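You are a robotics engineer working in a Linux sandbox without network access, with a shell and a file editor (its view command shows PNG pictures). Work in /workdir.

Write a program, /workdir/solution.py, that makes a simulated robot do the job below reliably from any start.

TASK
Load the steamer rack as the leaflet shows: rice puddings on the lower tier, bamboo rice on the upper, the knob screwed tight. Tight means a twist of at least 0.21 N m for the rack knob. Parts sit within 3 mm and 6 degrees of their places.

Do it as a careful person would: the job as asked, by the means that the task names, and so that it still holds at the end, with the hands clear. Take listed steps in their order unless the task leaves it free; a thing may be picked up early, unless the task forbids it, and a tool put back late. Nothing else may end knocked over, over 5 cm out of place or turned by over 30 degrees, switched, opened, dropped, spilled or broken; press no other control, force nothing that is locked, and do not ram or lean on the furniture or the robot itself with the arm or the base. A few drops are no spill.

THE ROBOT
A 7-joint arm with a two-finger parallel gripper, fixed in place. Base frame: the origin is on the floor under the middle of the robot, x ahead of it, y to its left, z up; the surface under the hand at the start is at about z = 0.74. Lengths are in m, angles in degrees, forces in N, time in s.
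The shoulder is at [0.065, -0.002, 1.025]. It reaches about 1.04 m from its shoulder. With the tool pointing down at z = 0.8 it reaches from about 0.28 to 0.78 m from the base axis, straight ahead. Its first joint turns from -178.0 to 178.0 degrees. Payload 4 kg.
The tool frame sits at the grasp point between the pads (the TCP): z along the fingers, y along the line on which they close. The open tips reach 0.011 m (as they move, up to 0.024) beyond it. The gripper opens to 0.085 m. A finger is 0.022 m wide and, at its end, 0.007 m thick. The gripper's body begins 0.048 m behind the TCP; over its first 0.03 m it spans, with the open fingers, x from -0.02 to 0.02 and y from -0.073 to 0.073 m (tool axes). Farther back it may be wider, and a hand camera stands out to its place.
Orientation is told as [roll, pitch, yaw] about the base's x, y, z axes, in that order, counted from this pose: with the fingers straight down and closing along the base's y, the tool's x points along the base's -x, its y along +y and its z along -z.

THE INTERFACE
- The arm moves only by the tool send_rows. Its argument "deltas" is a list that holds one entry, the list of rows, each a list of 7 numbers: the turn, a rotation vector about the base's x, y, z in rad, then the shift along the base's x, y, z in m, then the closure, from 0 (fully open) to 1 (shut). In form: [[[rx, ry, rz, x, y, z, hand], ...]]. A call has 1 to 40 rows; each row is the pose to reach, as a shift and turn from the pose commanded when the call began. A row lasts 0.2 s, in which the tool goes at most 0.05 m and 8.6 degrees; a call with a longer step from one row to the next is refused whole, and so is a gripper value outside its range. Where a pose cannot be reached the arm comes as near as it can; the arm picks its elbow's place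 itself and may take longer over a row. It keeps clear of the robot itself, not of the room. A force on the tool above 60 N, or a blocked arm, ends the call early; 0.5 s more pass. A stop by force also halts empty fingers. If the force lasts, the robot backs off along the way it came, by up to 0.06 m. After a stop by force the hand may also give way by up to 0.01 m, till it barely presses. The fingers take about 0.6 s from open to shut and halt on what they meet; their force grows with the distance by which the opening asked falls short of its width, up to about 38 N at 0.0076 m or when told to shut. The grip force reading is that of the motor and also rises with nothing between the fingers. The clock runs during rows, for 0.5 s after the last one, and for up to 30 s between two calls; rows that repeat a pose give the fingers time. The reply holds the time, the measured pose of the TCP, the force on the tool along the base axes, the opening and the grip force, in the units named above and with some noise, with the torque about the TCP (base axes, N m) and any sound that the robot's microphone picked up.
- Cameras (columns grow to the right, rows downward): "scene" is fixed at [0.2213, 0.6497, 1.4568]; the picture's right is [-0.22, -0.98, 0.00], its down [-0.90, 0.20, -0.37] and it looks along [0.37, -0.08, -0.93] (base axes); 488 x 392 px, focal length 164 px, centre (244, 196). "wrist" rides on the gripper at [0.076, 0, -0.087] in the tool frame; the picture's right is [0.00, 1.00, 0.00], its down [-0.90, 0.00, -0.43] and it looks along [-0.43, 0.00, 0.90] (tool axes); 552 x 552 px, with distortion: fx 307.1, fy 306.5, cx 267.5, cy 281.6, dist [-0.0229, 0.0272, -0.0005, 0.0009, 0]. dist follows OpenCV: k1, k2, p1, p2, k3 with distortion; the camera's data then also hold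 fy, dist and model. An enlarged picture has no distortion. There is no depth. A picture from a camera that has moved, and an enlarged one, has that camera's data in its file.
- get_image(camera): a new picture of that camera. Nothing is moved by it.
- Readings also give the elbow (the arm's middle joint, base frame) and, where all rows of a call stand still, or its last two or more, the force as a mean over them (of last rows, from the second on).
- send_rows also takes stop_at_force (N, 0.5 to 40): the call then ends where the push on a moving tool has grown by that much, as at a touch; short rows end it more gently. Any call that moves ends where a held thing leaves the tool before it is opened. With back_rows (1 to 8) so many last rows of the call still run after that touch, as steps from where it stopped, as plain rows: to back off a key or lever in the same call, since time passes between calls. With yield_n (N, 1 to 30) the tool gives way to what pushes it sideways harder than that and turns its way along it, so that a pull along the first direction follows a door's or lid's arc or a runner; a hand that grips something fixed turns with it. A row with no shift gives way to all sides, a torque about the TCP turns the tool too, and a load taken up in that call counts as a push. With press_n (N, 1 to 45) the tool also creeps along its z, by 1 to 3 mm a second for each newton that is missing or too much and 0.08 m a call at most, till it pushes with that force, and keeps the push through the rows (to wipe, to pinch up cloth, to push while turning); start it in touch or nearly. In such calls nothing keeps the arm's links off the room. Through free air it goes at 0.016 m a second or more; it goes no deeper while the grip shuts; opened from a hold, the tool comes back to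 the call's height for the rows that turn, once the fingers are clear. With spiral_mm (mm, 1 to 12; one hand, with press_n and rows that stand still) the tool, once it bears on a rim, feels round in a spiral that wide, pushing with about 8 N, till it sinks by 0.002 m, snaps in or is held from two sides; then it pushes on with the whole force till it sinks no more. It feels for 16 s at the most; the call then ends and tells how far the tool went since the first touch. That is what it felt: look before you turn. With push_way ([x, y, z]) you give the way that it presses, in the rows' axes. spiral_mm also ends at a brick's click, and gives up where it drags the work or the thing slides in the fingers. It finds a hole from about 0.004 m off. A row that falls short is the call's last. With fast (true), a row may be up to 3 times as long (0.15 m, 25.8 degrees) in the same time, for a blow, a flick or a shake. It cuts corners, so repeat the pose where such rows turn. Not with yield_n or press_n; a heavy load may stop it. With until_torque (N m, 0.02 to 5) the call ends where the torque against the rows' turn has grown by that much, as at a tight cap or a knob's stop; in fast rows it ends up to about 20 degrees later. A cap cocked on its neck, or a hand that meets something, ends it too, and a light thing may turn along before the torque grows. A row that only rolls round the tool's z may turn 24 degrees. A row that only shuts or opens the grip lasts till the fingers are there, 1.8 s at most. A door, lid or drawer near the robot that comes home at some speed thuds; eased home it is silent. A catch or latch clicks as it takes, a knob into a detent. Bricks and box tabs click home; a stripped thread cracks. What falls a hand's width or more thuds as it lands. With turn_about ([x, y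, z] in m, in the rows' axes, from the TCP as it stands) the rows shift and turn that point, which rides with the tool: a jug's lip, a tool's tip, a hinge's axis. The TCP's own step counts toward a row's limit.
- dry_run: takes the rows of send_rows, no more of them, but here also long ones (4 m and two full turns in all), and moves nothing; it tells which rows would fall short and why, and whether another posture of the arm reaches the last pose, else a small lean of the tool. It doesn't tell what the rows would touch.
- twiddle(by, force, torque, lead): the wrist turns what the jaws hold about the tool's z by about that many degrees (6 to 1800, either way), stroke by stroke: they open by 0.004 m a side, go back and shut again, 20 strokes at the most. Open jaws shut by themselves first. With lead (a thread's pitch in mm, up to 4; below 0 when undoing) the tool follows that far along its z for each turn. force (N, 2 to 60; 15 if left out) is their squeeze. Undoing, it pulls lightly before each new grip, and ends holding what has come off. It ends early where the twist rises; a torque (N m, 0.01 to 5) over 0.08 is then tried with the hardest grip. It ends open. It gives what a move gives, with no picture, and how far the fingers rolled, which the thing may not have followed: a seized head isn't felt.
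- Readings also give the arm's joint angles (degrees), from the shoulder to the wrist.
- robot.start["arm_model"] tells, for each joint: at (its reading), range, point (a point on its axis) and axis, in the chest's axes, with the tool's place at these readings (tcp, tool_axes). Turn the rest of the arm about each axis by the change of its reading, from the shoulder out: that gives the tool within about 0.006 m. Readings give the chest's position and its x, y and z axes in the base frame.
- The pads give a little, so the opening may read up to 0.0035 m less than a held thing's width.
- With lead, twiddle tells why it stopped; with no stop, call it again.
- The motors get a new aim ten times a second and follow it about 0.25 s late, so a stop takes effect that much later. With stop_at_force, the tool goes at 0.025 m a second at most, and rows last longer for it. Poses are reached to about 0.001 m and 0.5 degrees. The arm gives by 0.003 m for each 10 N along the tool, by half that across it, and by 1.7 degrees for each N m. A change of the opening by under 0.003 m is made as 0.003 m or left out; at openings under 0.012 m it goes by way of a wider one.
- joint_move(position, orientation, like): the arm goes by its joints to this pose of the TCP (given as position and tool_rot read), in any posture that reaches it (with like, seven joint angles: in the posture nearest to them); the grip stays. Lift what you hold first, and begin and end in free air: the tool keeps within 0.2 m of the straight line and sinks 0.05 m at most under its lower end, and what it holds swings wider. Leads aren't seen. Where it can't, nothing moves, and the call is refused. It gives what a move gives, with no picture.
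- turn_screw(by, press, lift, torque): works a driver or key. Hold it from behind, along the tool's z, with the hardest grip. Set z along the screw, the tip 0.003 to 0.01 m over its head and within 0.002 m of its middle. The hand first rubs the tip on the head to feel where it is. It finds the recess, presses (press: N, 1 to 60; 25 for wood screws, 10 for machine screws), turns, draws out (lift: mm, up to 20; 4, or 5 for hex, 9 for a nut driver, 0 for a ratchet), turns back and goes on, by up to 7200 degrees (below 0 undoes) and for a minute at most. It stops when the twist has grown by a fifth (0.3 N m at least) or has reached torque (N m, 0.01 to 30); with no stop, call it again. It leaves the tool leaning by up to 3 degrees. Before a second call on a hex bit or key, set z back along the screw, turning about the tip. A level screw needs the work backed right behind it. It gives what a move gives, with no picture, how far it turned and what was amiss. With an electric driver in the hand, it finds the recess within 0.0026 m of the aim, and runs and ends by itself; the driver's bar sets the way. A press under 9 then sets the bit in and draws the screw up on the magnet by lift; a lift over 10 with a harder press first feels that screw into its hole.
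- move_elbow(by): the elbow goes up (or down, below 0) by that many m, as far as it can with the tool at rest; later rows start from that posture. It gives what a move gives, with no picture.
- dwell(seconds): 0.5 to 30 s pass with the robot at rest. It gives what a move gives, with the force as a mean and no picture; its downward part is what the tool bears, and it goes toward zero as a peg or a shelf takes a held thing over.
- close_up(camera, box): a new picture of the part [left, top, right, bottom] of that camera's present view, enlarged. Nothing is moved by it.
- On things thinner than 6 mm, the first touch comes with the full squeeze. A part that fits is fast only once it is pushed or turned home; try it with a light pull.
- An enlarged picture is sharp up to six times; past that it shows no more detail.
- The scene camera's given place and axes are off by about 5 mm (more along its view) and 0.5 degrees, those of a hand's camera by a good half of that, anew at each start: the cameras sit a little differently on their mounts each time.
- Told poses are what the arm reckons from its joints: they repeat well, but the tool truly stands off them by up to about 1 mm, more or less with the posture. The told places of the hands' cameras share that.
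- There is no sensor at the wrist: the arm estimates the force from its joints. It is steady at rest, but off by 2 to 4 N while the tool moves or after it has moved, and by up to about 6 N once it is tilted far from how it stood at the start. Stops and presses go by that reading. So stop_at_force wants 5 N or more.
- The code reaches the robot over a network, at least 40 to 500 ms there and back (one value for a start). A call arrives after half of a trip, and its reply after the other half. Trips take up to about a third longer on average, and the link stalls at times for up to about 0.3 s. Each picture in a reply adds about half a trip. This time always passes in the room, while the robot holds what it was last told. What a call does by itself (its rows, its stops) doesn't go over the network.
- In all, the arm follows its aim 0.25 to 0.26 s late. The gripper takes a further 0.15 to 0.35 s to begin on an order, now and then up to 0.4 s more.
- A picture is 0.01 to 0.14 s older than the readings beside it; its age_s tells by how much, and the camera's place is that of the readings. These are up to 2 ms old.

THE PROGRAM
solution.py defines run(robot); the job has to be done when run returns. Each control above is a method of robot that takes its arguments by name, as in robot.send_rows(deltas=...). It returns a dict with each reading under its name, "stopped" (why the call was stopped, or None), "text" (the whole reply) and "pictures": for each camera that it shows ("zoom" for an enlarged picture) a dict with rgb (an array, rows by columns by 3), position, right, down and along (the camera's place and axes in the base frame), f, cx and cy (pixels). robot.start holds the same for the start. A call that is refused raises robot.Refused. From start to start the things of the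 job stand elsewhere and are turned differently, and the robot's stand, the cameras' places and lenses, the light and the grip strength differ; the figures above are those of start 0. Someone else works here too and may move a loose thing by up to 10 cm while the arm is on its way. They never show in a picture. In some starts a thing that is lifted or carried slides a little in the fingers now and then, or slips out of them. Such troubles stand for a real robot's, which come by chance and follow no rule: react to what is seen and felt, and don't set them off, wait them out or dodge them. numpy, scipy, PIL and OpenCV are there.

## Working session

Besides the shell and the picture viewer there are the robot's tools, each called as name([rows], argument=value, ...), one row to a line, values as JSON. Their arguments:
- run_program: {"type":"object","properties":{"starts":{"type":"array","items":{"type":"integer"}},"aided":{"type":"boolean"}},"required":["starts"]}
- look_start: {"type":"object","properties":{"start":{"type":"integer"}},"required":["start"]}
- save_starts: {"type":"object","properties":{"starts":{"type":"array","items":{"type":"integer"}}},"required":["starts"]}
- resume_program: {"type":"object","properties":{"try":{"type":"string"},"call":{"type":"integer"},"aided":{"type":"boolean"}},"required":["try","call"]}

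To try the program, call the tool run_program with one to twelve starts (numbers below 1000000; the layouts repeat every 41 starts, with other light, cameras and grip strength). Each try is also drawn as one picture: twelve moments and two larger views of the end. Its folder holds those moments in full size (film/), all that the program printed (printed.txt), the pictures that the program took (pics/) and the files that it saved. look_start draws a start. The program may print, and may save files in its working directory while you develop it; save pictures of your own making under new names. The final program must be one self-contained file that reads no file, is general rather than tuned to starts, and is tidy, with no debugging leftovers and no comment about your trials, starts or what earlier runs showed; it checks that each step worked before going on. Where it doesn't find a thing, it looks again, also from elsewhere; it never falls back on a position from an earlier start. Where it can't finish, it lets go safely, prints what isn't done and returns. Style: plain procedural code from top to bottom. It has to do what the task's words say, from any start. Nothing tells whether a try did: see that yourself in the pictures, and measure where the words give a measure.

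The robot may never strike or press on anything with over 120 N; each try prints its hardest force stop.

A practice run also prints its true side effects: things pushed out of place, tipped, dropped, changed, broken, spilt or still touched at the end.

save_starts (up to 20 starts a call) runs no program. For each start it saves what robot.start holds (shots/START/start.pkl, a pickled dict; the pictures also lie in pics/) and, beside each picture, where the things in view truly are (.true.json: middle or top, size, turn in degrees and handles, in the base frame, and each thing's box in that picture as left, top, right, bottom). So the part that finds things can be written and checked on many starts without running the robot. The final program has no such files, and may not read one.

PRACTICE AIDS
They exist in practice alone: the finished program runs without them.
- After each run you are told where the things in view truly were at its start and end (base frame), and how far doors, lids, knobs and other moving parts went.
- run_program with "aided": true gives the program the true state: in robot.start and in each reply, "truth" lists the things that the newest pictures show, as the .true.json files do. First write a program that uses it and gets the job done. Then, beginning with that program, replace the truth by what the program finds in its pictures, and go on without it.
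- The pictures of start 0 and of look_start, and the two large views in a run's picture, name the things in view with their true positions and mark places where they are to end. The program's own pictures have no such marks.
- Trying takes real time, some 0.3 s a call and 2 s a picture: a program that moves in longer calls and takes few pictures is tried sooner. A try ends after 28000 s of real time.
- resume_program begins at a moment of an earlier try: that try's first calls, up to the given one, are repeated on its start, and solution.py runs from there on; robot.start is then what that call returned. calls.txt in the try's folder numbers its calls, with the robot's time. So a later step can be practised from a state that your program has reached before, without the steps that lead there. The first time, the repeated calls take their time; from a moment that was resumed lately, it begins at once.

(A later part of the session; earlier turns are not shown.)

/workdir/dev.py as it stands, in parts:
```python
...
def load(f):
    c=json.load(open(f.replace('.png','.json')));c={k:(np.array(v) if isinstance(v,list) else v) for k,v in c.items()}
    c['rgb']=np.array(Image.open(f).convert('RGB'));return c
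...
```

```bash
cd /workdir && ls && wc -l main.py && cat main.py
```

```text
cal.py
cal2.py
dev.py
ex.py
ex2.py
lay.py
main.py
meas.py
mos.py
pics
runs
shots
solution.py
start0
t_survey.py
tmp
486 main.py
"""Load the steamer rack as its leaflet shows.

Onto the pan's post go: a tier, five rice puddings, a spacer, a tier, five bamboo rice tubes,
a spacer, the drip hood and the knob. Parts are found by matching their round edges in the
wrist camera's pictures. Lengths are in m and angles in degrees unless said otherwise.

The tool's attitude is told by two angles: its heading, the direction in which the camera
stands out, and its lean toward that side. The fingers always close along a level line.
"""
from types import SimpleNamespace

import cv2
import numpy as np
from scipy.optimize import least_squares
from scipy.spatial.transform import Rotation

MM = 0.001
UP = np.array([0.0, 0.0, 1.0])

# ---------------------------------------------------------------- the parts

PLATE = 2.5 * MM            # a tier's face above its foot
SEAT_RADIUS = 57 * MM       # from a tier's hub to its five seats
COLLAR = 26 * MM            # the lower tier rests on the pan's collar
POST_TOP = 206 * MM
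POST_RADIUS = 5 * MM
TRAY_FLOOR = 3.3 * MM

# Edges are level circles (x, y, radius, height above the part's foot), in mm.
SEAT_EDGES = [(0, 0, 23.1, 9.3)] + [
    (x, y, 2.8, 2.5) for x, y in ((0, 0), (12, 0), (-12, 0), (-1.26, 11.93), (-1.26, -11.93))]
TIER_EDGES = [(0, 0, 11, 28), (0, 0, 5.5, 28), (0, 0, 84, 2.5)] + [
    (r * np.cos(np.radians(a + 72 * k)), r * np.sin(np.radians(a + 72 * k)), size, z)
    for k in range(5)
    for r, a, size, z in [(57, 0, 23.1, 9.3)] + [(r, a, 2.8, 2.5) for r, a in (
        (22, 0), (45, 0), (57, 0), (69, 0), (57, 12.09), (57, -12.09),
        (26, 36), (40, 36), (55, 36), (73, 28.65), (73, 43.35))]]
EDGES = {
    "pan": [(0, 0, 91, 20), (0, 0, 88, 20), (0, 0, 12, 26)],
    "tier": TIER_EDGES,
    "seat": SEAT_EDGES,
    "hood": [(0, 0, 87.8, 2.3), (0, 0, 11, 34), (0, 0, 5.5, 34)],
    "spacer": [(0, 0, 11, 40), (0, 0, 7.6, 40), (0, 0, 11, 0)],
    "cup": [(0, 0, 24.4, 41.7), (0, 0, 21.85, 41.7)],
    "tube": [(0, 0, 20.4, 51.7), (0, 0, 16.35, 51.7)],
    "knob": [(0, 0, 12, 24), (0, 0, 14.9, 20)],
    "tip": [(0, 0, 2, 206)],
}
COUNT = {"tier": 2, "pan": 1, "hood": 1, "cup": 5, "tube": 5, "spacer": 2, "knob": 1}
RADIUS = {"pan": 91 * MM, "tier": 84 * MM, "hood": 88 * MM, "spacer": 11 * MM, "knob": 15.5 * MM,
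          "cup": 24.4 * MM, "tube": 20.4 * MM, "seat": 25 * MM, "tip": 5 * MM}
HEIGHT = {"pan": 20 * MM, "tier": 28 * MM, "hood": 34 * MM, "spacer": 40 * MM, "knob": 24 * MM,
          "cup": 41.7 * MM, "tube": 51.7 * MM, "seat": 9 * MM, "tip": POST_TOP}
# Where a part is taken: its width there, the height above its foot of the point that lies
# between the pads, and how far the fingertips reach beyond that point.
GRIP = {"tier": (22 * MM, 21 * MM, 10 * MM), "hood": (22 * MM, 29 * MM, 10 * MM),
        "spacer": (22 * MM, 33 * MM, 10 * MM), "knob": (29 * MM, 14 * MM, 10 * MM),
        "cup": (48.8 * MM, 41.7 * MM, 17 * MM), "tube": (40.8 * MM, 41.7 * MM, 12 * MM)}

# ---------------------------------------------------------------- the robot

TOOL_DOWN = np.diag([-1.0, 1.0, -1.0])
SHOULDER = np.array([0.06, 0.0, 1.025])
UPPER_ARM, FOREARM, WRIST_TO_TCP = 0.4208, 0.3143, 0.3095
REACH = 0.727               # from the shoulder to the wrist, with the elbow still bent
FULL_GAP = 85 * MM
POST_LEAN = 39              # with this lean the post passes by the hand
TRAVEL = 0.265              # height of the TCP above the table at which all clears the post
# The hand behind the fingers, as boxes (x from, x to, half width, z from, z to) in mm.
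HAND_BOXES = [(-20, 20, 68, -78, -25), (-62, -37, 16, -119, -82), (60, 92, 20, -95, -79),
              (60, 103, 20, -115, -95), (40, 95, 46, -165, -135)]
HAND_BARRELS = [(38, -140, -78), (46, -220, -140)]

S = SimpleNamespace()       # what is known of the robot and the table just now


class Trouble(Exception):
    """A step did not go as it should."""


# ---------------------------------------------------------------- geometry

def wrap(angle, period=360):
    return (angle + period / 2) % period - period / 2


def level(angle):
    """The level unit vector of a direction."""
    return np.array([np.cos(np.radians(angle)), np.sin(np.radians(angle)), 0.0])


def direction(vector):
    return np.degrees(np.arctan2(vector[1], vector[0]))


def azimuth(point):
    return direction(point - SHOULDER)


def apart(a, b):
    """The distance of two points as seen from above."""
    return np.hypot(a[0] - b[0], a[1] - b[1])


def spin(angle):
    return Rotation.from_euler("z", angle, degrees=True).as_matrix()


def tilt_of(axes):
    return np.degrees(np.arccos(min(1.0, axes[2, 2])))


def tool_axes(heading, lean):
    return Rotation.from_euler("yz", [-lean, heading - 180], degrees=True).as_matrix() @ TOOL_DOWN


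def fingertips(gap):
    """How far the fingertips reach beyond the TCP at an opening."""
    return np.sqrt(0.057 ** 2 - (gap / 2 - 0.005) ** 2) - 0.033


# ---------------------------------------------------------------- moving

def note(reply):
    """Take over the readings of a reply."""
    S.at = np.array(reply["position"])
    S.axes = Rotation.from_euler("xyz", reply["tool_rot"], degrees=True).as_matrix() @ TOOL_DOWN
    S.heading += wrap(direction(S.axes[:, 1]) + 90 - S.heading)
    S.lean = np.degrees(np.arcsin(-S.axes[2, 0]))
    S.gap = reply["finger_gap"]
    S.force = np.array(reply["force"])
    return reply


def within_reach(point, axes):
    """The point, drawn toward the robot as far as the arm's length asks for."""
    wrist = point - WRIST_TO_TCP * axes[:, 2] - SHOULDER
    excess = np.hypot(wrist[0], wrist[1]) - np.sqrt(REACH ** 2 - wrist[2] ** 2)
    return point - max(excess, 0.0) * level(direction(wrist))


def move(goal, heading, lean, step=0.045, guard=None):
    """Ease the TCP to a pose, in an arc round the base. Tells whether it went all the way."""
    heading = azimuth(goal) + wrap(heading - azimuth(goal))
    first = np.array([apart(S.at, SHOULDER), azimuth(S.at), S.at[2], S.heading, S.lean])
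    last = np.array([apart(goal, SHOULDER), azimuth(goal), goal[2], heading, lean])
    change = last - first
    way = np.linalg.norm([change[0], np.radians(change[1]) * max(first[0], last[0]), change[2]])
    turn = np.hypot(change[3], change[4]) + (0 if S.held else min(max(lean, S.lean, 0), abs(change[3]) / 2))
    legs = int(max(way / step / 25, turn / 160)) + 1
    count = int(1.5 * max(way / step, turn / 7.5) / legs) + 2
    for leg in range(legs):
        rows = []
        for t in np.arange(1, count + 1) / count:
            share = (leg + t * t * (3 - 2 * t)) / legs
            out, round_, z, row_heading, row_lean = first + share * change
            if not S.held and abs(change[3]) > 30:
                row_lean = min(row_lean, 10 + abs(row_heading - round_) / 2)
            axes = tool_axes(row_heading, row_lean)
            point = within_reach(SHOULDER * [1, 1, 0] + out * level(round_) + z * UP, axes)
            rows.append([*Rotation.from_matrix(axes @ S.axes.T).as_rotvec(), *(point - S.at), S.closure])
        stops = {"stop_at_force": guard} if guard else {}
        reply = note(S.robot.send_rows(deltas=[np.array(rows).tolist()], **stops))
        if S.held and S.gap < GRIP[S.held][0] - 6 * MM:
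            raise Trouble(f"the {S.held} slipped out of the fingers")
        if reply["stopped"]:
            return False
    return True


def go(goal, heading, lean):
    """A move through free air, which nothing should stop."""
    for _ in range(2):
        if move(goal, heading, lean):
            return
    raise Trouble("the arm was stopped on its way")


def travel(goal, heading, lean):
    """Go up, across above the post, and down to a pose."""
    height = S.table + TRAVEL
    if S.at[2] < height - 0.01:
        go(np.array([*S.at[:2], height]), S.heading, S.lean)
    go(np.array([*goal[:2], max(goal[2], height)]), heading, lean)
    if goal[2] < height - 0.002:
        go(goal, heading, lean)


def settle(goal, heading, lean):
    """Go to a pose nearby and take out what the arm leaves over."""
    for _ in range(3):
        go(goal, heading, lean)
        if np.linalg.norm(S.at - goal) < 0.4 * MM:
            break
    if np.linalg.norm(S.at - goal) > 2 * MM:
        raise Trouble("a pose is out of reach")


def set_gap(gap):
    S.closure = float(np.clip(1 - gap / FULL_GAP, 0, 1))
    note(S.robot.send_rows(deltas=[[[0, 0, 0, 0, 0, 0, S.closure]] * 2]))


# ---------------------------------------------------------------- pictures

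def take_picture(box):
    """An enlarged wrist picture, with the camera's corrected pose and the tool's pose."""
    raw = S.robot.close_up(camera="wrist", box=[int(v) for v in box])["pictures"]["zoom"]
    told = Rotation.from_matrix(np.array([raw["right"], raw["down"], raw["along"]]).T).as_matrix()
    tool = told @ S.mount_axes.T
    return SimpleNamespace(
        rgb=np.asarray(raw["rgb"], np.float32), f=raw["f"], centre=np.array([raw["cx"], raw["cy"]]) - 0.5,
        at=raw["position"] + told @ S.camera_shift, axes=told @ S.camera_turn,
        tcp=raw["position"] - tool @ S.mount, tool=tool)


def look(point, half):
    """A picture of what lies within `half` of a point."""
    seen = S.mount_axes.T @ (S.axes.T @ (point - S.at) - S.mount)
    depth = max(seen[2], 0.02)
    size = min(S.frame) / 2
    reach = np.clip(S.focal * half * np.linalg.norm(seen) / depth ** 2, size / 6, size)
    middle = np.clip(S.principal + S.focal * seen[:2] / depth, reach, S.frame - reach)
    return take_picture([*(middle - reach), *(middle + reach)])


def viewpoint(point, rise, back, heading, lean):
    """Where the TCP is when the camera stands `rise` above a point and `back` from it."""
    return point + rise * UP + back * level(heading) - tool_axes(heading, lean) @ S.mount


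def project(pic, points):
    """The pixels and the depths of points."""
    seen = (points - pic.at) @ pic.axes
    depth = np.maximum(seen[..., 2], 1e-3)
    return pic.centre + pic.f * seen[..., :2] / depth[..., None], depth


def in_view(pic, pixels):
    return ((pixels > 3) & (pixels < np.array(pic.rgb.shape[1::-1]) - 4)).all(-1)


def sample(image, pixels):
    return cv2.remap(image, pixels.astype(np.float32), None, cv2.INTER_LINEAR, borderMode=cv2.BORDER_REPLICATE)


def edge_field(rgb, valid):
    """At each pixel, the edge's normal as a vector of twice its angle: long at any clear edge."""
    image = cv2.GaussianBlur(np.sqrt(rgb + 4), (0, 0), 0.8)
    gx, gy = cv2.Sobel(image, -1, 1, 0), cv2.Sobel(image, -1, 0, 1)
    xx, yy, xy = (gx * gx).sum(2), (gy * gy).sum(2), (gx * gy).sum(2)
    floor = 4 * np.percentile((xx + yy)[valid], 30) + 0.3 if valid.any() else 1
    return (np.dstack([xx - yy, 2 * xy]) * (valid / (xx + yy + floor))[..., None]).astype(np.float32)


def edge_points(kind):
    """Points on a part's edges, and the outward normals there, in the part's own frame."""
    points, normals = [], []
    for x, y, radius, z in EDGES[kind]:
        count = 8 if radius == 2.8 else int(24 + radius * 1.5)
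        around = np.array([level(a) for a in np.arange(count) * 360 / count])
        points.append((np.array([x, y, z]) + radius * around) * MM)
        normals.append(around)
    return np.vstack(points), np.vstack(normals)


def search(pic, kind, middle, half, cell, yaws=(0,), count=1):
    """The places within `half` of `middle`, at its height, where an upright part fits best."""
    points, normals = edge_points(kind)
    inner, rim = int(half / cell), int(np.abs(points[:, :2]).max() * 1.42 / cell) + 2
    rim = min(rim, int(RADIUS[kind] / cell) + 3)
    steps = np.arange(-inner - rim, inner + rim + 1) * cell
    grid = middle + np.dstack([*np.meshgrid(steps, steps), np.zeros((len(steps),) * 2)])
    fields = {}
    for z in np.unique(points[:, 2]):
        pixels, _ = project(pic, grid + z * UP)
        fields[z] = edge_field(sample(pic.rgb, pixels), in_view(pic, pixels))
    scores = []
    for yaw in yaws:
        cells = np.round((points @ spin(yaw).T)[:, :2] / cell).astype(int) + rim
        twice = 2 * np.arctan2(normals[:, 1], normals[:, 0]) + 2 * np.radians(yaw)
        score = 0
        for z, field in fields.items():
            on = points[:, 2] == z
            stencil = np.zeros((2 * rim + 1, 2 * rim + 1, 2), np.float32)
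            np.add.at(stencil, (cells[on, 1], cells[on, 0]), np.c_[np.cos(twice[on]), np.sin(twice[on])])
            score = score + cv2.matchTemplate(field, stencil, cv2.TM_CCORR) / len(points)
        scores.append(score)
    best, turned = np.max(scores, 0), np.argmax(scores, 0)
    found = []
    for _ in range(count):
        row, column = np.unravel_index(best.argmax(), best.shape)
        found.append(SimpleNamespace(kind=kind, score=float(best[row, column]), at=grid[row + rim, column + rim],
                                     axes=spin(yaws[turned[row, column]])))
        cv2.circle(best, (int(column), int(row)), int(RADIUS[kind] / cell), -1, -1)
    return found


def refine(pic, part, rise_slack, tilt_slack):
    """Fit a part's pose to the picture's edges; height and tilt may give by about their slack."""
    points, normals = edge_points(part.kind)
    tangents = np.cross(UP, normals)
    image = cv2.GaussianBlur(np.sqrt(pic.rgb + 4), (0, 0), 0.8)
    yaw_slack = 3 if part.kind in ("tier", "seat") else 1e-3
    prior = 1 / np.array([0.01, 0.01, rise_slack, *np.radians([tilt_slack, tilt_slack, yaw_slack])]) ** 2
    pivot = points[:, 2].mean() * UP
    total = np.zeros(6)
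    for window in np.array([2.0, 1.5, 1.0, 0.7, 0.6, 0.6, 0]) * MM:
        axes = Rotation.from_rotvec(total[3:]).as_matrix() @ part.axes
        centre = part.at + part.axes @ pivot + total[:3]
        arms = (points - pivot) @ axes.T
        pixels, depth = project(pic, centre + arms)
        along = project(pic, centre + arms + 1e-5 * tangents @ axes.T)[0] - pixels
        across = along[:, ::-1] * [1, -1] / (np.linalg.norm(along, axis=1)[:, None] + 1e-12)
        seen = in_view(pic, pixels)
        if not window or seen.sum() < 12:
            break
        span = np.maximum(window * pic.f / depth, 1.5)
        offsets = span[:, None] * np.linspace(-1, 1, 25)
        probes = pixels[:, None] + offsets[..., None] * across[:, None]
        strength = np.linalg.norm(sample(image, probes + 0.7 * across[:, None])
                                  - sample(image, probes - 0.7 * across[:, None]), axis=2)
        peak = (strength * np.exp(-0.7 * np.linspace(-1, 1, 25) ** 2)).argmax(1)
        near_peak = np.clip(strength - 0.7 * strength[np.arange(len(peak)), peak][:, None], 0, None)
        near_peak *= np.abs(offsets - offsets[np.arange(len(peak)), peak][:, None]) < 2
        miss = (near_peak * offsets).sum(1) / (near_peak.sum(1) + 1e-9) * depth / pic.f
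        contrast = strength.max(1) ** 2
        trust = seen * (peak > 0) * (peak < 24) * contrast / (contrast + 0.3 ** 2)
        slope = -((pixels - pic.centre) * across).sum(1) / pic.f
        push = np.c_[across, slope] @ pic.axes.T
        jacobian = np.c_[push, np.cross(arms, push)]
        change = np.zeros(6)
        for _ in range(4):
            weight = trust / (1 + ((miss - jacobian @ change) / (0.35 * window)) ** 2)
            weight *= 12 / (trust.sum() + 1) / (0.1 * MM) ** 2
            change = np.linalg.solve((jacobian.T * weight) @ jacobian + np.diag(prior),
                                     (jacobian.T * weight) @ miss - prior * total)
        total += change
    field = sample(edge_field(pic.rgb, np.ones(pic.rgb.shape[:2], bool)), pixels[None])[0]
    agreement = field[:, 0] * (across[:, 0] ** 2 - across[:, 1] ** 2) + field[:, 1] * 2 * across.prod(1)
    score = agreement[seen].sum() / max(seen.sum(), 0.4 * len(seen))
    return SimpleNamespace(kind=part.kind, score=float(score), at=centre - axes @ pivot, axes=axes)


def colour(pic, part, radius, z):
    """The median colour on a circle round a part; radius and height in mm."""
    around = np.array([level(a) for a in range(0, 360, 15)])
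    pixels, _ = project(pic, part.at + (radius * around + z * UP) * MM @ part.axes.T)
    return np.median(sample(pic.rgb, pixels[None])[0], 0) + 2


def warmth(rgb):
    return (rgb[0] - rgb[2]) / (rgb[0] + rgb[2])


def looks_right(pic, part):
    """Whether the colours agree with the part that the edges suggest."""
    if part.kind == "cup":
        pudding, date = colour(pic, part, 14, 37), colour(pic, part, 6, 40)
        return warmth(pudding) > 0.03 and date[1] < 0.8 * pudding[1]
    if part.kind == "tube":
        rim, rice = colour(pic, part, 18.4, 51.7), colour(pic, part, 11, 48)
        return warmth(rim) > 0.08 and warmth(rice) > 0.15 and rice[1] / rice[0] < rim[1] / rim[0]
    if part.kind == "spacer":
        rim, bore = colour(pic, part, 9.3, 40), colour(pic, part, 4, 40)
        return warmth(rim) > 0.05 and rim[1] > 0.62 * rim[0] and bore[1] < 0.9 * rim[1]
    if part.kind == "knob":
        flank, ground = colour(pic, part, 13.5, 21), colour(pic, part, 32, 10)
        return flank[1] < 0.7 * ground[1] and abs(warmth(flank)) < 0.25 and warmth(ground) < 0.18
    return True


def locate(pic, kind, guess, half, yaw=None, rises=(0,), rise_slack=0.5 * MM, tilt_slack=0.01):
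    """The best fit of a part near a guess."""
    cell = 1.0 * MM if RADIUS[kind] > 0.05 else 0.6 * MM if RADIUS[kind] > 0.01 else 0.2 * MM
    yaws = (0,)
    if kind == "tier":
        yaws = np.arange(0, 72, 2.0) if yaw is None else yaw + np.arange(-6, 7, 2.0)
    elif kind == "seat":
        yaws = yaw + np.arange(-8, 9, 4.0)
    fits = []
    for rise in rises:
        fits += search(pic, kind, guess + rise * UP, half, cell, yaws)
    return refine(pic, max(fits, key=lambda fit: fit.score), rise_slack, tilt_slack)


# ---------------------------------------------------------------- finding the parts

def foot_height(kind):
    return S.table + (TRAY_FLOOR if kind in ("cup", "tube") else 0)


def candidates(pic, kinds, middle, half):
    """All that might be parts of these kinds, standing within `half` of `middle`."""
    found = []
    for kind in kinds:
        cell = 1.5 * MM if RADIUS[kind] > 0.05 else 1.0 * MM
        yaws = np.arange(0, 72, 3.0) if kind == "tier" else (0,)
        many = COUNT[kind] + (1 if RADIUS[kind] > 0.05 else 8)
        for part in search(pic, kind, np.array([*middle[:2], foot_height(kind)]), half, cell, yaws, many):
            if part.score > 0.25 and looks_right(pic, part):
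                found.append(part)
    return found


def adopt(found, kinds):
    """Make the best candidates that do not overlap the known loose parts of these kinds."""
    S.loose = [part for part in S.loose if part.kind not in kinds]
    for part in sorted(found, key=lambda part: (RADIUS[part.kind] < 0.05, -part.score)):
        others = S.loose + ([S.pan] if S.pan else [])
        if len(loose(part.kind)) < S.wanted[part.kind] and all(
                apart(part.at, other.at) > RADIUS[part.kind] + RADIUS[other.kind] - 8 * MM for other in others):
            S.loose.append(part)
    return all(len(loose(kind)) == S.wanted[kind] for kind in kinds)


def loose(kind):
    return [part for part in S.loose if part.kind == kind]


def survey(kinds):
    """Sweep the table with the camera until the parts of these kinds are all found."""
    set_gap(FULL_GAP)
    found = []
    for shift, rise in ((0, 0.44), (16, 0.40), (-8, 0.37)):
        for out, bearing in ((0.38, -20), (0.38, 15), (0.38, 50), (0.38, 85),
                             (0.62, 90), (0.62, 62), (0.62, 34), (0.62, 6), (0.62, -22)):
            below = np.array([*SHOULDER[:2], S.table]) + out * level(bearing + shift)
            travel(viewpoint(below, rise, 0, bearing + shift, -20), bearing + shift, -20)
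            pic = take_picture([0, 0, S.frame[0], 0.62 * S.frame[1]])
            found += candidates(pic, kinds, below + 0.1 * level(bearing + shift), 0.36)
        if adopt(found, kinds):
            return
    missing = [kind for kind in kinds if len(loose(kind)) < S.wanted[kind]]
    raise Trouble("not found: " + ", ".join(missing))


def calibrate(tier):
    """Find how the camera truly sits on the hand, and the table's height, from views of a tier."""
    views, guess = [], tier.at
    for turn, lean, rise, back in ((110, POST_LEAN, 0.29, 0.21), (120, 0, 0.22, 0.05), (0, 0, 0.22, 0.05),
                                   (0, -20, 0.36, 0), (-120, 0, 0.22, 0.05), (-110, POST_LEAN, 0.29, 0.21)):
        heading = azimuth(tier.at) + turn
        travel(viewpoint(guess, rise, back, heading, lean), heading, lean)
        pic = look(guess, 0.105)
        fit = locate(pic, "tier", guess, 0.03, rises=(-5 * MM, 0, 5 * MM), rise_slack=0.01, tilt_slack=2)
        if fit.score > 0.4:
            views.append((pic, fit))
    if len(views) < 5:
        return False

    def misfit(x):
        errors = [x[:3] / (5 * MM), x[3:6] / np.radians(0.5), [(x[8] - S.table) / (3 * MM)]]
        for pic, fit in views:
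            turn = pic.axes @ Rotation.from_rotvec(x[3:6]).as_matrix() @ pic.axes.T
            errors.append((pic.at + pic.axes @ x[:3] + turn @ (fit.at - pic.at) - x[6:9]) / (0.3 * MM))
            axes = turn @ fit.axes
            errors.append(np.array([*np.degrees(axes[:2, 2]), wrap(direction(axes[:, 0]) - x[9], 72)]) / 0.12)
        return np.concatenate(errors)

    start = np.array([*np.zeros(6), *views[0][1].at, direction(views[0][1].axes[:, 0])])
    best = least_squares(misfit, start, x_scale="jac")
    if np.sqrt(np.mean(best.fun ** 2)) > 3:
        return False
    S.camera_shift, S.camera_turn = best.x[:3], Rotation.from_rotvec(best.x[3:6]).as_matrix()
    S.table = best.x[8]
    for part in S.loose:
        part.at[2] = foot_height(part.kind)
    tier.at, tier.axes = best.x[6:9], spin(best.x[9])
    return True


def begin(robot):
    """Start from the robot's first readings."""
    start = robot.start
    S.robot, S.held, S.closure, S.table = robot, None, 0.0, 0.74
    S.heading = azimuth(np.array(start["position"])) + start["joint angles"][6]
    note(start)
    wrist = start["pictures"]["wrist"]
    S.mount = S.axes.T @ (wrist["position"] - S.at)
    S.mount_axes = S.axes.T @ Rotation.from_matrix(
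        np.array([wrist["right"], wrist["down"], wrist["along"]]).T).as_matrix()
    S.focal, S.principal = wrist["f"], np.array([wrist["cx"], wrist["cy"]])
    S.frame = np.array(wrist["rgb"].shape[1::-1])
    S.camera_shift, S.camera_turn = np.zeros(3), np.eye(3)
    S.loose, S.loaded, S.pan, S.wanted = [], [], None, dict(COUNT)
```

```bash
cd /workdir && cat dev.py && cat lay.py && cat mos.py && cat t_survey.py
```

```text
import json,numpy as np,cv2
from PIL import Image
from ex import rot
from mos import mosaic
def load(f):
    c=json.load(open(f.replace('.png','.json')));c={k:(np.array(v) if isinstance(v,list) else v) for k,v in c.items()}
    c['rgb']=np.array(Image.open(f).convert('RGB'));return c
def pr(c,P):
    d=np.asarray(P)-c['position'];z=d@c['along']
    return np.stack([c['cx']+c['f']*(d@c['right'])/z,c['cy']+c['f']*(d@c['down'])/z],-1)
def save(im,f): Image.fromarray(im).save(f)
def rect(c,xy,z,half,res):
    n=int(half/res);g=np.arange(-n,n+1)*res
    X,Y=np.meshgrid(xy[0]+g,xy[1]+g)
    u=pr(c,np.stack([X,Y,np.full_like(X,z)],-1)).astype(np.float32)-0.5
    return cv2.remap(c['rgb'],u[...,0],u[...,1],cv2.INTER_CUBIC)
def edges(c,xy,z,rmax,name):
    a=np.linspace(0,2*np.pi,180,endpoint=False);r=np.arange(0,rmax,0.0001)
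    def prof(xy):
        P=np.stack([xy[0]+np.outer(np.cos(a),r),xy[1]+np.outer(np.sin(a),r),np.full((len(a),len(r)),z)],-1)
        u=pr(c,P).astype(np.float32)-0.5
        I=cv2.remap(c['rgb'].astype(np.float32),u[...,0],u[...,1],cv2.INTER_LINEAR)
        g=np.linalg.norm(np.gradient(I,axis=1),axis=2);return np.sqrt(g).mean(0)**2
    from scipy.optimize import minimize
    best=max(((prof(np.array(xy)+[i*5e-4,j*5e-4])**3).sum(),i,j) for i in range(-8,9) for j in range(-8,9))
    x0=np.array(xy)+[best[1]*5e-4,best[2]*5e-4]
    s=minimize(lambda d:-(prof(x0+d*1e-3)**3).sum(),[0,0],method='Nelder-Mead',options={'initial_simplex':[[0,0],[.3,0],[0,.3]],'xatol':0.02})
    p=prof(x0+s.x*1e-3)
    from scipy.signal import find_peaks
    k,_=find_peaks(p,prominence=p.max()*0.08)
    print(name,np.round(x0+s.x*1e-3,4),[(round(r[i]*1000,1),round(float(p[i]),1)) for i in k])
    return x0+s.x*1e-3
import json,numpy as np,pickle
def truth(i):
    T={}
    for c in ('scene','wrist'):
        for t in json.load(open(f'shots/{i}/pics/000_{c}.true.json'))['things']:
            T[(t['name'],tuple(t['centre']))]=t
    return list(T.values())
if __name__=='__main__':
  for i in range(43):
    T=truth(i)
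    pan=[t for t in T if t['name']=='steamer pan']
    cups=[t for t in T if 'cup' in t['name']]
    yaw=cups[0]['yaw']
    p=np.array(pan[0]['centre'][:2]);a=np.radians(yaw);R=np.array([[np.cos(a),np.sin(a)],[-np.sin(a),np.cos(a)]])
    s=f'{i} pan {p} z{pan[0]["foot_top_z"]} panyaw {pan[0]["yaw"]} cupyaw {yaw} n={len(T)} '
    for t in T:
        if 'cup' in t['name'] or 'tube' in t['name'] or 'pan' in t['name']: continue
        s+=f"{t['name'].split()[-1]}{np.round(1000*R@(np.array(t['centre'][:2])-p)).astype(int)} "
    print(s)
import pickle,numpy as np,cv2,sys
from PIL import Image
def mosaic(ims,cols,w,h):
    rows=(len(ims)+cols-1)//cols
    M=np.zeros((rows*h,cols*w,3),np.uint8)
    for i,im in enumerate(ims):
        s=min(w/im.shape[1],h/im.shape[0])
        r=cv2.resize(im,None,fx=s,fy=s,interpolation=cv2.INTER_AREA if s<1 else cv2.INTER_CUBIC)
        r=r[:h,:w]
        M[(i//cols)*h:(i//cols)*h+r.shape[0],(i%cols)*w:(i%cols)*w+r.shape[1]]=r
    return M
if __name__=='__main__':
    S=[pickle.load(open(f'shots/{i}/start.pkl','rb')) for i in range(20)]
    for i,s in enumerate(S):
        p=s['pictures']['scene'];w=s['pictures']['wrist']
        print(i,s['position'],s['tool_rot'],p['position'],p['along'],p['f'],p['rgb'].shape,w['f'],w['rgb'].shape)
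    Image.fromarray(mosaic([s['pictures']['scene']['rgb'] for s in S[:12]],4,488,392)).save('tmp/m_scene.png')
    Image.fromarray(mosaic([s['pictures']['wrist']['rgb'] for s in S[:12]],4,490,490)).save('tmp/m_wrist.png')
import sys,pickle,time,numpy as np,cv2,json
from main import *
import main
from lay import truth
def startpic(s):
    c=s['pictures']['wrist'];K=np.array([[c['f'],0,c['cx']-.5],[0,c['fy'],c['cy']-.5],[0,0,1]]);K2=K.copy();K2[1,1]=c['f']
    im=cv2.undistort(c['rgb'],K,c['dist'],None,K2)[:335]
    return SimpleNamespace(rgb=im.astype(np.float32),f=c['f'],centre=K[:2,2],at=c['position'],axes=np.array([c['right'],c['down'],c['along']]).T)
S.table=0.74
from collections import defaultdict
TP=defaultdict(list);FP=defaultdict(list)
for i in range(0,41):
    s=pickle.load(open(f'shots/{i}/start.pkl','rb'));pic=startpic(s);T=truth(i)
    F=candidates(pic,list(COUNT),pic.at+[0.05,0,0],0.36)
    for k in COUNT:
        ts=[np.array(t['centre']) for t in T if k in t['name']]
        for t in ts:
            ring=np.array([[*(t[:2]+RADIUS[k]*level(a)[:2]),0.74+z] for a in range(0,360,45) for z in (0,HEIGHT[k])])
            if in_view(pic,project(pic,ring)[0]).all() and np.abs(t-pic.at-[0.05,0,0])[:2].max()<0.35:
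                TP[k].append((round(max([f.score for f in F if f.kind==k and apart(f.at,t)<0.012],default=0),2),i))
        for f in F:
            if f.kind==k and all(apart(f.at,t)>0.012 for t in ts):
                near=[t['name'].split()[-1] for t in T if apart(f.at,t['centre'])<t['size'][0]/2]
                FP[k].append((round(f.score,2),i,*near))
for k in COUNT:
    print(k,len(TP[k]),'low',sorted(TP[k])[:6],'med',np.median([t[0] for t in TP[k]]) if TP[k] else 0);print('   FP',len(FP[k]),sorted(FP[k])[::-1][:(60 if k=='knob' else 6)])
```

View /workdir/start0/pics/000_wrist.png

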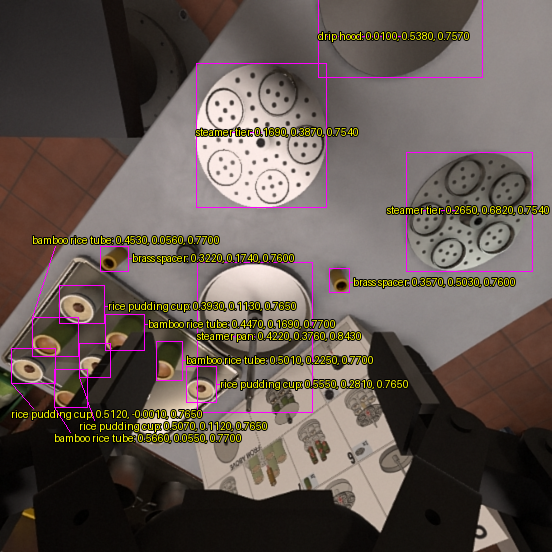

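View /workdir/start0/pics/000_scene.png

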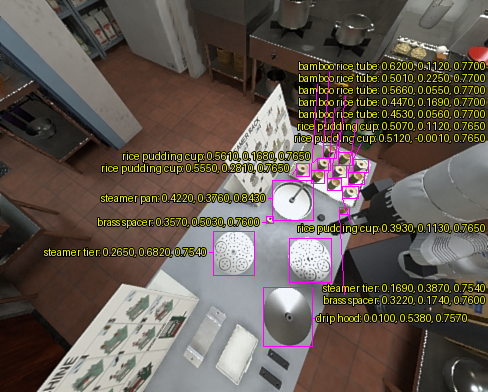

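```bash
cd /workdir && python lay.py | cut -c1-220 && cat ex.py | head -80 && ls runs tmp && python -c "
import json
print(json.dumps(json.load(open('shots/0/pics/000_scene.true.json')))[:2500])"
```

```text
0 pan [0.422 0.376] z[0.74, 0.946] panyaw -45.0 cupyaw -44.0 n=16 tier[-190 -168] spacer[  68 -215] tier[-326  111] spacer[-135   46] hood[-409 -170] 
1 pan [0.485 0.384] z[0.74, 0.946] panyaw -46.0 cupyaw -45.0 n=16 tier[ -82 -178] spacer[  65 -235] tier[-276   64] spacer[  88 -284] hood[-310 -167] 
2 pan [0.396 0.41 ] z[0.74, 0.946] panyaw -43.0 cupyaw -48.0 n=16 tier[-119 -168] spacer[  10 -195] tier[-278   53] spacer[-161 -283] hood[-347 -168] 
3 pan [0.444 0.469] z[0.74, 0.946] panyaw -47.0 cupyaw -46.0 n=16 tier[-184 -159] spacer[-193  -23] tier[-255  141] spacer[ -49 -122] hood[-389 -116] 
4 pan [0.533 0.415] z[0.74, 0.946] panyaw -38.0 cupyaw -46.0 n=16 tier[-169 -165] spacer[  76 -200] tier[-264  115] spacer[   0 -160] hood[-383 -135] 
5 pan [0.595 0.128] z[0.74, 0.946] panyaw -91.0 cupyaw -89.0 n=16 tier[-175 -149] spacer[  -3 -148] tier[-291  228] spacer[ -20 -224] hood[-386 -145] 
6 pan [0.403 0.437] z[0.74, 0.946] panyaw -46.0 cupyaw -46.0 n=16 tier[-175 -125] spacer[-120 -244] tier[-255  117] spacer[   8 -157] hood[-381 -146] 
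7 pan [0.434 0.469] z[0.74, 0.946] panyaw -46.0 cupyaw -40.0 n=16 tier[-186 -122] spacer[-158   44] tier[-291  137] spacer[ -11 -191] hood[-395  -93] 
8 pan [0.465 0.416] z[0.74, 0.946] panyaw -42.0 cupyaw -49.0 n=16 tier[-132 -193] spacer[  23 -232] tier[-208  119] spacer[  79 -232] hood[-334 -167] 
9 pan [0.358 0.479] z[0.74, 0.946] panyaw -45.0 cupyaw -48.0 n=16 tier[-145 -142] spacer[  -4 -155] tier[-319  104] spacer[-134  132] hood[-367 -139] 
10 pan [0.535 0.443] z[0.74, 0.946] panyaw -45.0 cupyaw -50.0 n=16 tier[-148 -144] spacer[ -26 -179] tier[-248   95] spacer[-63 165] hood[-352 -180] 
11 pan [0.535 0.443] z[0.74, 0.946] panyaw -45.0 cupyaw -49.0 n=16 tier[-152 -122] spacer[-121 -240] tier[-269  157] spacer[  68 -173] hood[-381 -147] 
12 pan [0.465 0.514] z[0.74, 0.946] panyaw -45.0 cupyaw -42.0 n=16 tier[-160 -125] spacer[  13 -130] tier[-219  198] spacer[  73 -153] hood[-382  -66] 
13 pan [0.692 0.035] z[0.74, 0.946] panyaw -90.0 cupyaw -90.0 n=16 tier[-163 -157] spacer[  84 -202] tier[-244   74] spacer[  37 -194] hood[-378 -136] 
14 pan [0.542 0.437] z[0.74, 0.946] panyaw -49.0 cupyaw -42.0 n=16 tier[-193 -123] spacer[ -16 -189] tier[-301  180] spacer[ 158 -262] hood[-404 -123] 
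15 pan [0.392 0.429] z[0.74, 0.946] panyaw -42.0 cupyaw -45.0 n=16 tier[-168 -129] spacer[ -43 -159] tier[-281  126] spacer[-128   -5] hood[-366 -132] 
16 pan [0.5   0.479] z[0.74, 0.946] panyaw -45.0 cupyaw -50.0 n=16 tier[-142 -160] spacer[  84 -175] tier[-329   50] spacer[  -1 -219] hood[-358 -175] 
17 pan [0.574 0.109] z[0.74, 0.946] panyaw -84.0 cupyaw -90.0 n=16 tier[-189 -107] spacer[  37 -182] tier[-349   93] spacer[ -67 -162] hood[-382 -117] 
18 pan [0.438 0.444] z[0.74, 0.946] panyaw -40.0 cupyaw -45.0 n=16 tier[-134 -165] spacer[  -4 -168] tier[-299  145] spacer[  72 -223] hood[-340 -146] 
19 pan [0.476 0.373] z[0.74, 0.946] panyaw -44.0 cupyaw -44.0 n=16 tier[-164 -140] spacer[  94 -224] tier[-357  105] spacer[  -8 -212] hood[-374 -186] 
20 pan [0.423 0.387] z[0.74, 0.946] panyaw -45.0 cupyaw -44.0 n=16 tier[-174  -75] spacer[ -46 -168] tier[-228  199] spacer[   9 -169] hood[-389  -61] 
21 pan [0.418 0.606] z[0.74, 0.946] panyaw -46.0 cupyaw -45.0 n=16 tier[-156 -181] tier[-296   51] spacer[-132   60] hood[-356 -174] knob[ -31 -232] 
22 pan [0.505 0.473] z[0.74, 0.946] panyaw -49.0 cupyaw -43.0 n=16 tier[-165 -128] spacer[-137   50] tier[-226  205] spacer[ -33 -162] hood[-367  -64] 
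23 pan [0.546 0.072] z[0.74, 0.946] panyaw -94.0 cupyaw -91.0 n=16 tier[-167 -167] spacer[  19 -139] tier[-251  110] spacer[ -27 -214] hood[-384 -139] 
24 pan [0.49  0.367] z[0.74, 0.946] panyaw -44.0 cupyaw -47.0 n=16 tier[-185 -139] spacer[ -56 -130] tier[-364  123] spacer[  55 -150] hood[-394 -133] 
25 pan [0.323 0.443] z[0.74, 0.946] panyaw -45.0 cupyaw -42.0 n=16 tier[-160 -125] tier[-322  158] spacer[ -37 -193] hood[-363  -72] knob[  30 -137] 
26 pan [0.361 0.387] z[0.74, 0.946] panyaw -46.0 cupyaw -48.0 n=16 tier[-173 -122] spacer[  71 -168] tier[-216  158] spacer[ -42 -230] hood[-395 -116] 
27 pan [0.439 0.415] z[0.74, 0.946] panyaw -46.0 cupyaw -42.0 n=16 tier[-185 -130] spacer[  12 -190] tier[-213  111] spacer[  73 -228] hood[-394 -163] 
28 pan [0.405 0.498] z[0.74, 0.946] panyaw -42.0 cupyaw -43.0 n=16 tier[-177 -124] spacer[ -30 -257] tier[-323  168] spacer[ -54 -183] hood[-395  -99] 
29 pan [0.554 0.451] z[0.74, 0.946] panyaw -50.0 cupyaw -47.0 n=16 tier[-156 -158] spacer[  18 -164] tier[-265   75] spacer[  27 -236] hood[-371 -193] 
30 pan [0.424 0.51 ] z[0.74, 0.946] panyaw -45.0 cupyaw -43.0 n=16 tier[-187 -156] spacer[-140   76] tier[-308   65] spacer[ -18 -145] hood[-410 -153] 
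31 pan [0.358 0.479] z[0.74, 0.946] panyaw -45.0 cupyaw -43.0 n=16 tier[-157 -129] spacer[  49 -171] tier[-253  111] spacer[  12 -220] hood[-366 -114] 
32 pan [0.485 0.466] z[0.74, 0.946] panyaw -42.0 cupyaw -51.0 n=16 tier[-134 -180] spacer[-243 -302] tier[-231  151] spacer[  32 -187] hood[-360 -186] 
33 pan [0.444 0.365] z[0.74, 0.946] panyaw -46.0 cupyaw -46.0 n=16 tier[-124 -179] spacer[  70 -247] tier[-318  149] spacer[-178  -30] hood[-357 -190] 
34 pan [0.5   0.479] z[0.74, 0.946] panyaw -45.0 cupyaw -47.0 n=16 tier[-156 -104] spacer[ -11 -202] tier[-229  171] spacer[ -41 -126] hood[-379 -142] 
35 pan [0.394 0.443] z[0.74, 0.946] panyaw -45.0 cupyaw -46.0 n=16 tier[-151 -136] spacer[  42 -144] tier[-303  118] spacer[   3 -228] hood[-370 -141] 
36 pan [0.369 0.478] z[0.74, 0.946] panyaw -44.0 cupyaw -45.0 n=16 tier[-162 -166] spacer[ 209 -255] tier[-323  151] spacer[  69 -245] hood[-385 -140] 
37 pan [0.389 0.558] z[0.74, 0.946] panyaw -45.0 cupyaw -45.0 n=16 tier[-120 -180] spacer[ 169 -282] tier[-219  110] spacer[  29 -216] hood[-344 -151] 
38 pan [0.458 0.422] z[0.74, 0.946] panyaw -40.0 cupyaw -45.0 n=16 tier[-165 -178] spacer[ -47 -232] tier[-250   32] spacer[  47 -200] hood[-368 -172] 
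39 pan [0.359 0.441] z[0.74, 0.946] panyaw -44.0 cupyaw -46.0 n=16 tier[-181 -106] spacer[  63 -126] tier[-355  217] spacer[-112  124] hood[-402  -73] 
40 pan [0.507 0.475] z[0.74, 0.946] panyaw -46.0 cupyaw -47.0 n=16 tier[-164 -139] spacer[ -47 -142] tier[-366  134] spacer[  -3 -210] hood[-361 -109] 
41 pan [0.422 0.376] z[0.74, 0.946] panyaw -45.0 cupyaw -44.0 n=16 tier[-190 -168] spacer[  68 -215] tier[-326  111] spacer[-135   46] hood[-409 -170] 
42 pan [0.485 0.384] z[0.74, 0.946] panyaw -46.0 cupyaw -45.0 n=16 tier[ -82 -178] spacer[  65 -235] tier[-276   64] spacer[  88 -284] hood[-310 -167] 
import numpy as np, pickle
from PIL import Image
from scipy.spatial.transform import Rotation as Rot
R0=np.diag([-1.,1,-1])
def rot(rpy): return Rot.from_euler('xyz',rpy,degrees=True).as_matrix()@R0
st={}
def init(robot):
    st.update(robot=robot,p=np.array(robot.start['position']),R=rot(robot.start['tool_rot']),h=0)
def go(p,rpy,h=None,step=0.04,**kw):
    if h is None: h=st['h']
    p=np.array(p);R=rot(rpy)
    rv=Rot.from_matrix(R@st['R'].T).as_rotvec();d=p-st['p']
    n=int(max(np.linalg.norm(d)/step,np.degrees(np.linalg.norm(rv))/7))+1
    rows=[[*(rv*k/n),*(d*k/n),h] for k in range(1,n+1)]
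    r=st['robot'].send_rows(deltas=[[[float(x) for x in w] for w in rows]],**kw)
    st['p']=np.array(r['position']);st['R']=rot(r['tool_rot']);st['h']=h
    print('go',np.round(1000*(st['p']-p),1),r['force'],r['finger_gap'],r['joint angles'],r['stopped'])
    return r
def proj(c,P):
    d=np.array(P)-c['position'];z=d@c['along']
    return np.array([c['cx']+c['f']*(d@c['right'])/z,c['cy']+c['f']*(d@c['down'])/z]),z
def zoom_at(P,half):
    robot=st['robot']
    c=robot.get_image(camera='wrist')['pictures']['wrist']
    u,z=proj(c,P);h=max(46,c['f']*half/z)
    return robot.close_up(camera='wrist',box=[int(u[0]-h),int(u[1]-h),int(u[0]+h),int(u[1]+h)])
runs:
002_start1
005_start5
006_start5
007_start6
008_start5
009_start5
010_start6

tmp:
a.png
b.png
cal6.pkl
m_scene.png
m_wrist.png
{"time_s": 0.0, "things": [{"name": "steamer pan", "centre": [0.422, 0.376, 0.843], "size": [0.182, 0.182, 0.206], "yaw": -45.0, "tilt": 0, "foot_top_z": [0.74, 0.946], "box": [272, 180, 313, 220]}, {"name": "steamer tier", "centre": [0.169, 0.387, 0.754], "size": [0.166, 0.167, 0.028], "yaw": -39.0, "tilt": 0, "foot_top_z": [0.74, 0.768], "box": [289, 238, 331, 282]}, {"name": "rice pudding cup", "centre": [0.393, 0.113, 0.765], "size": [0.049, 0.049, 0.042], "yaw": -44.0, "tilt": 0, "foot_top_z": [0.744, 0.786], "box": [342, 186, 358, 198]}, {"name": "rice pudding cup", "centre": [0.512, -0.001, 0.765], "size": [0.049, 0.049, 0.042], "yaw": -44.0, "tilt": 0, "foot_top_z": [0.744, 0.786], "box": [353, 159, 368, 172]}, {"name": "rice pudding cup", "centre": [0.507, 0.112, 0.765], "size": [0.049, 0.049, 0.042], "yaw": -44.0, "tilt": 0, "foot_top_z": [0.744, 0.786], "box": [332, 165, 346, 177]}, {"name": "rice pudding cup", "centre": [0.561, 0.168, 0.765], "size": [0.049, 0.049, 0.042], "yaw":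 -44.0, "tilt": 0, "foot_top_z": [0.744, 0.786], "box": [317, 158, 330, 170]}, {"name": "rice pudding cup", "centre": [0.555, 0.281, 0.765], "size": [0.049, 0.049, 0.042], "yaw": -44.0, "tilt": 0, "foot_top_z": [0.744, 0.786], "box": [296, 163, 309, 176]}, {"name": "brass spacer", "centre": [0.322, 0.174, 0.76], "size": [0.022, 0.022, 0.04], "yaw": 49.0, "tilt": 0, "foot_top_z": [0.74, 0.78], "box": [339, 207, 349, 214]}, {"name": "steamer tier", "centre": [0.265, 0.682, 0.754], "size": [0.166, 0.167, 0.028], "yaw": 147.0, "tilt": 0, "foot_top_z": [0.74, 0.768], "box": [213, 231, 254, 275]}, {"name": "bamboo rice tube", "centre": [0.453, 0.056, 0.77], "size": [0.041, 0.041, 0.052], "yaw": -44.0, "tilt": 0, "foot_top_z": [0.744, 0.796], "box": [348, 172, 364, 184]}, {"name": "bamboo rice tube", "centre": [0.447, 0.169, 0.77], "size": [0.041, 0.041, 0.052], "yaw": -44.0, "tilt": 0, "foot_top_z": [0.744, 0.796], "box": [327, 178, 341, 190]}, {"name": "bamboo rice tube", "centre": [0.566, 0.055, 0.77], "size": [0.041, 0.041, 0.052], "yaw": -44.0, "tilt": 0, "foot_top_z": [0.744, 0.796], "box": [338, 152, 352, 165]}, {"name": "bamboo rice tube", "centre": [0.501, 0.225, 0.77], "size": [0.041, 0.041, 0.052], "yaw": -44.0, "tilt": 0, "foot_top_z": [0.744, 0.796], "box": [311, 170, 324, 183]}, {"name": "bamboo rice tube", "centre": [0.62, 0.112, 0.77], "size": [0.041, 0.041, 0.052], "yaw": -44.0, "tilt": 0, "foot_top_z": [0.744, 0.796], "box": [323, 145, 336, 158]}, {"name": "b
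```

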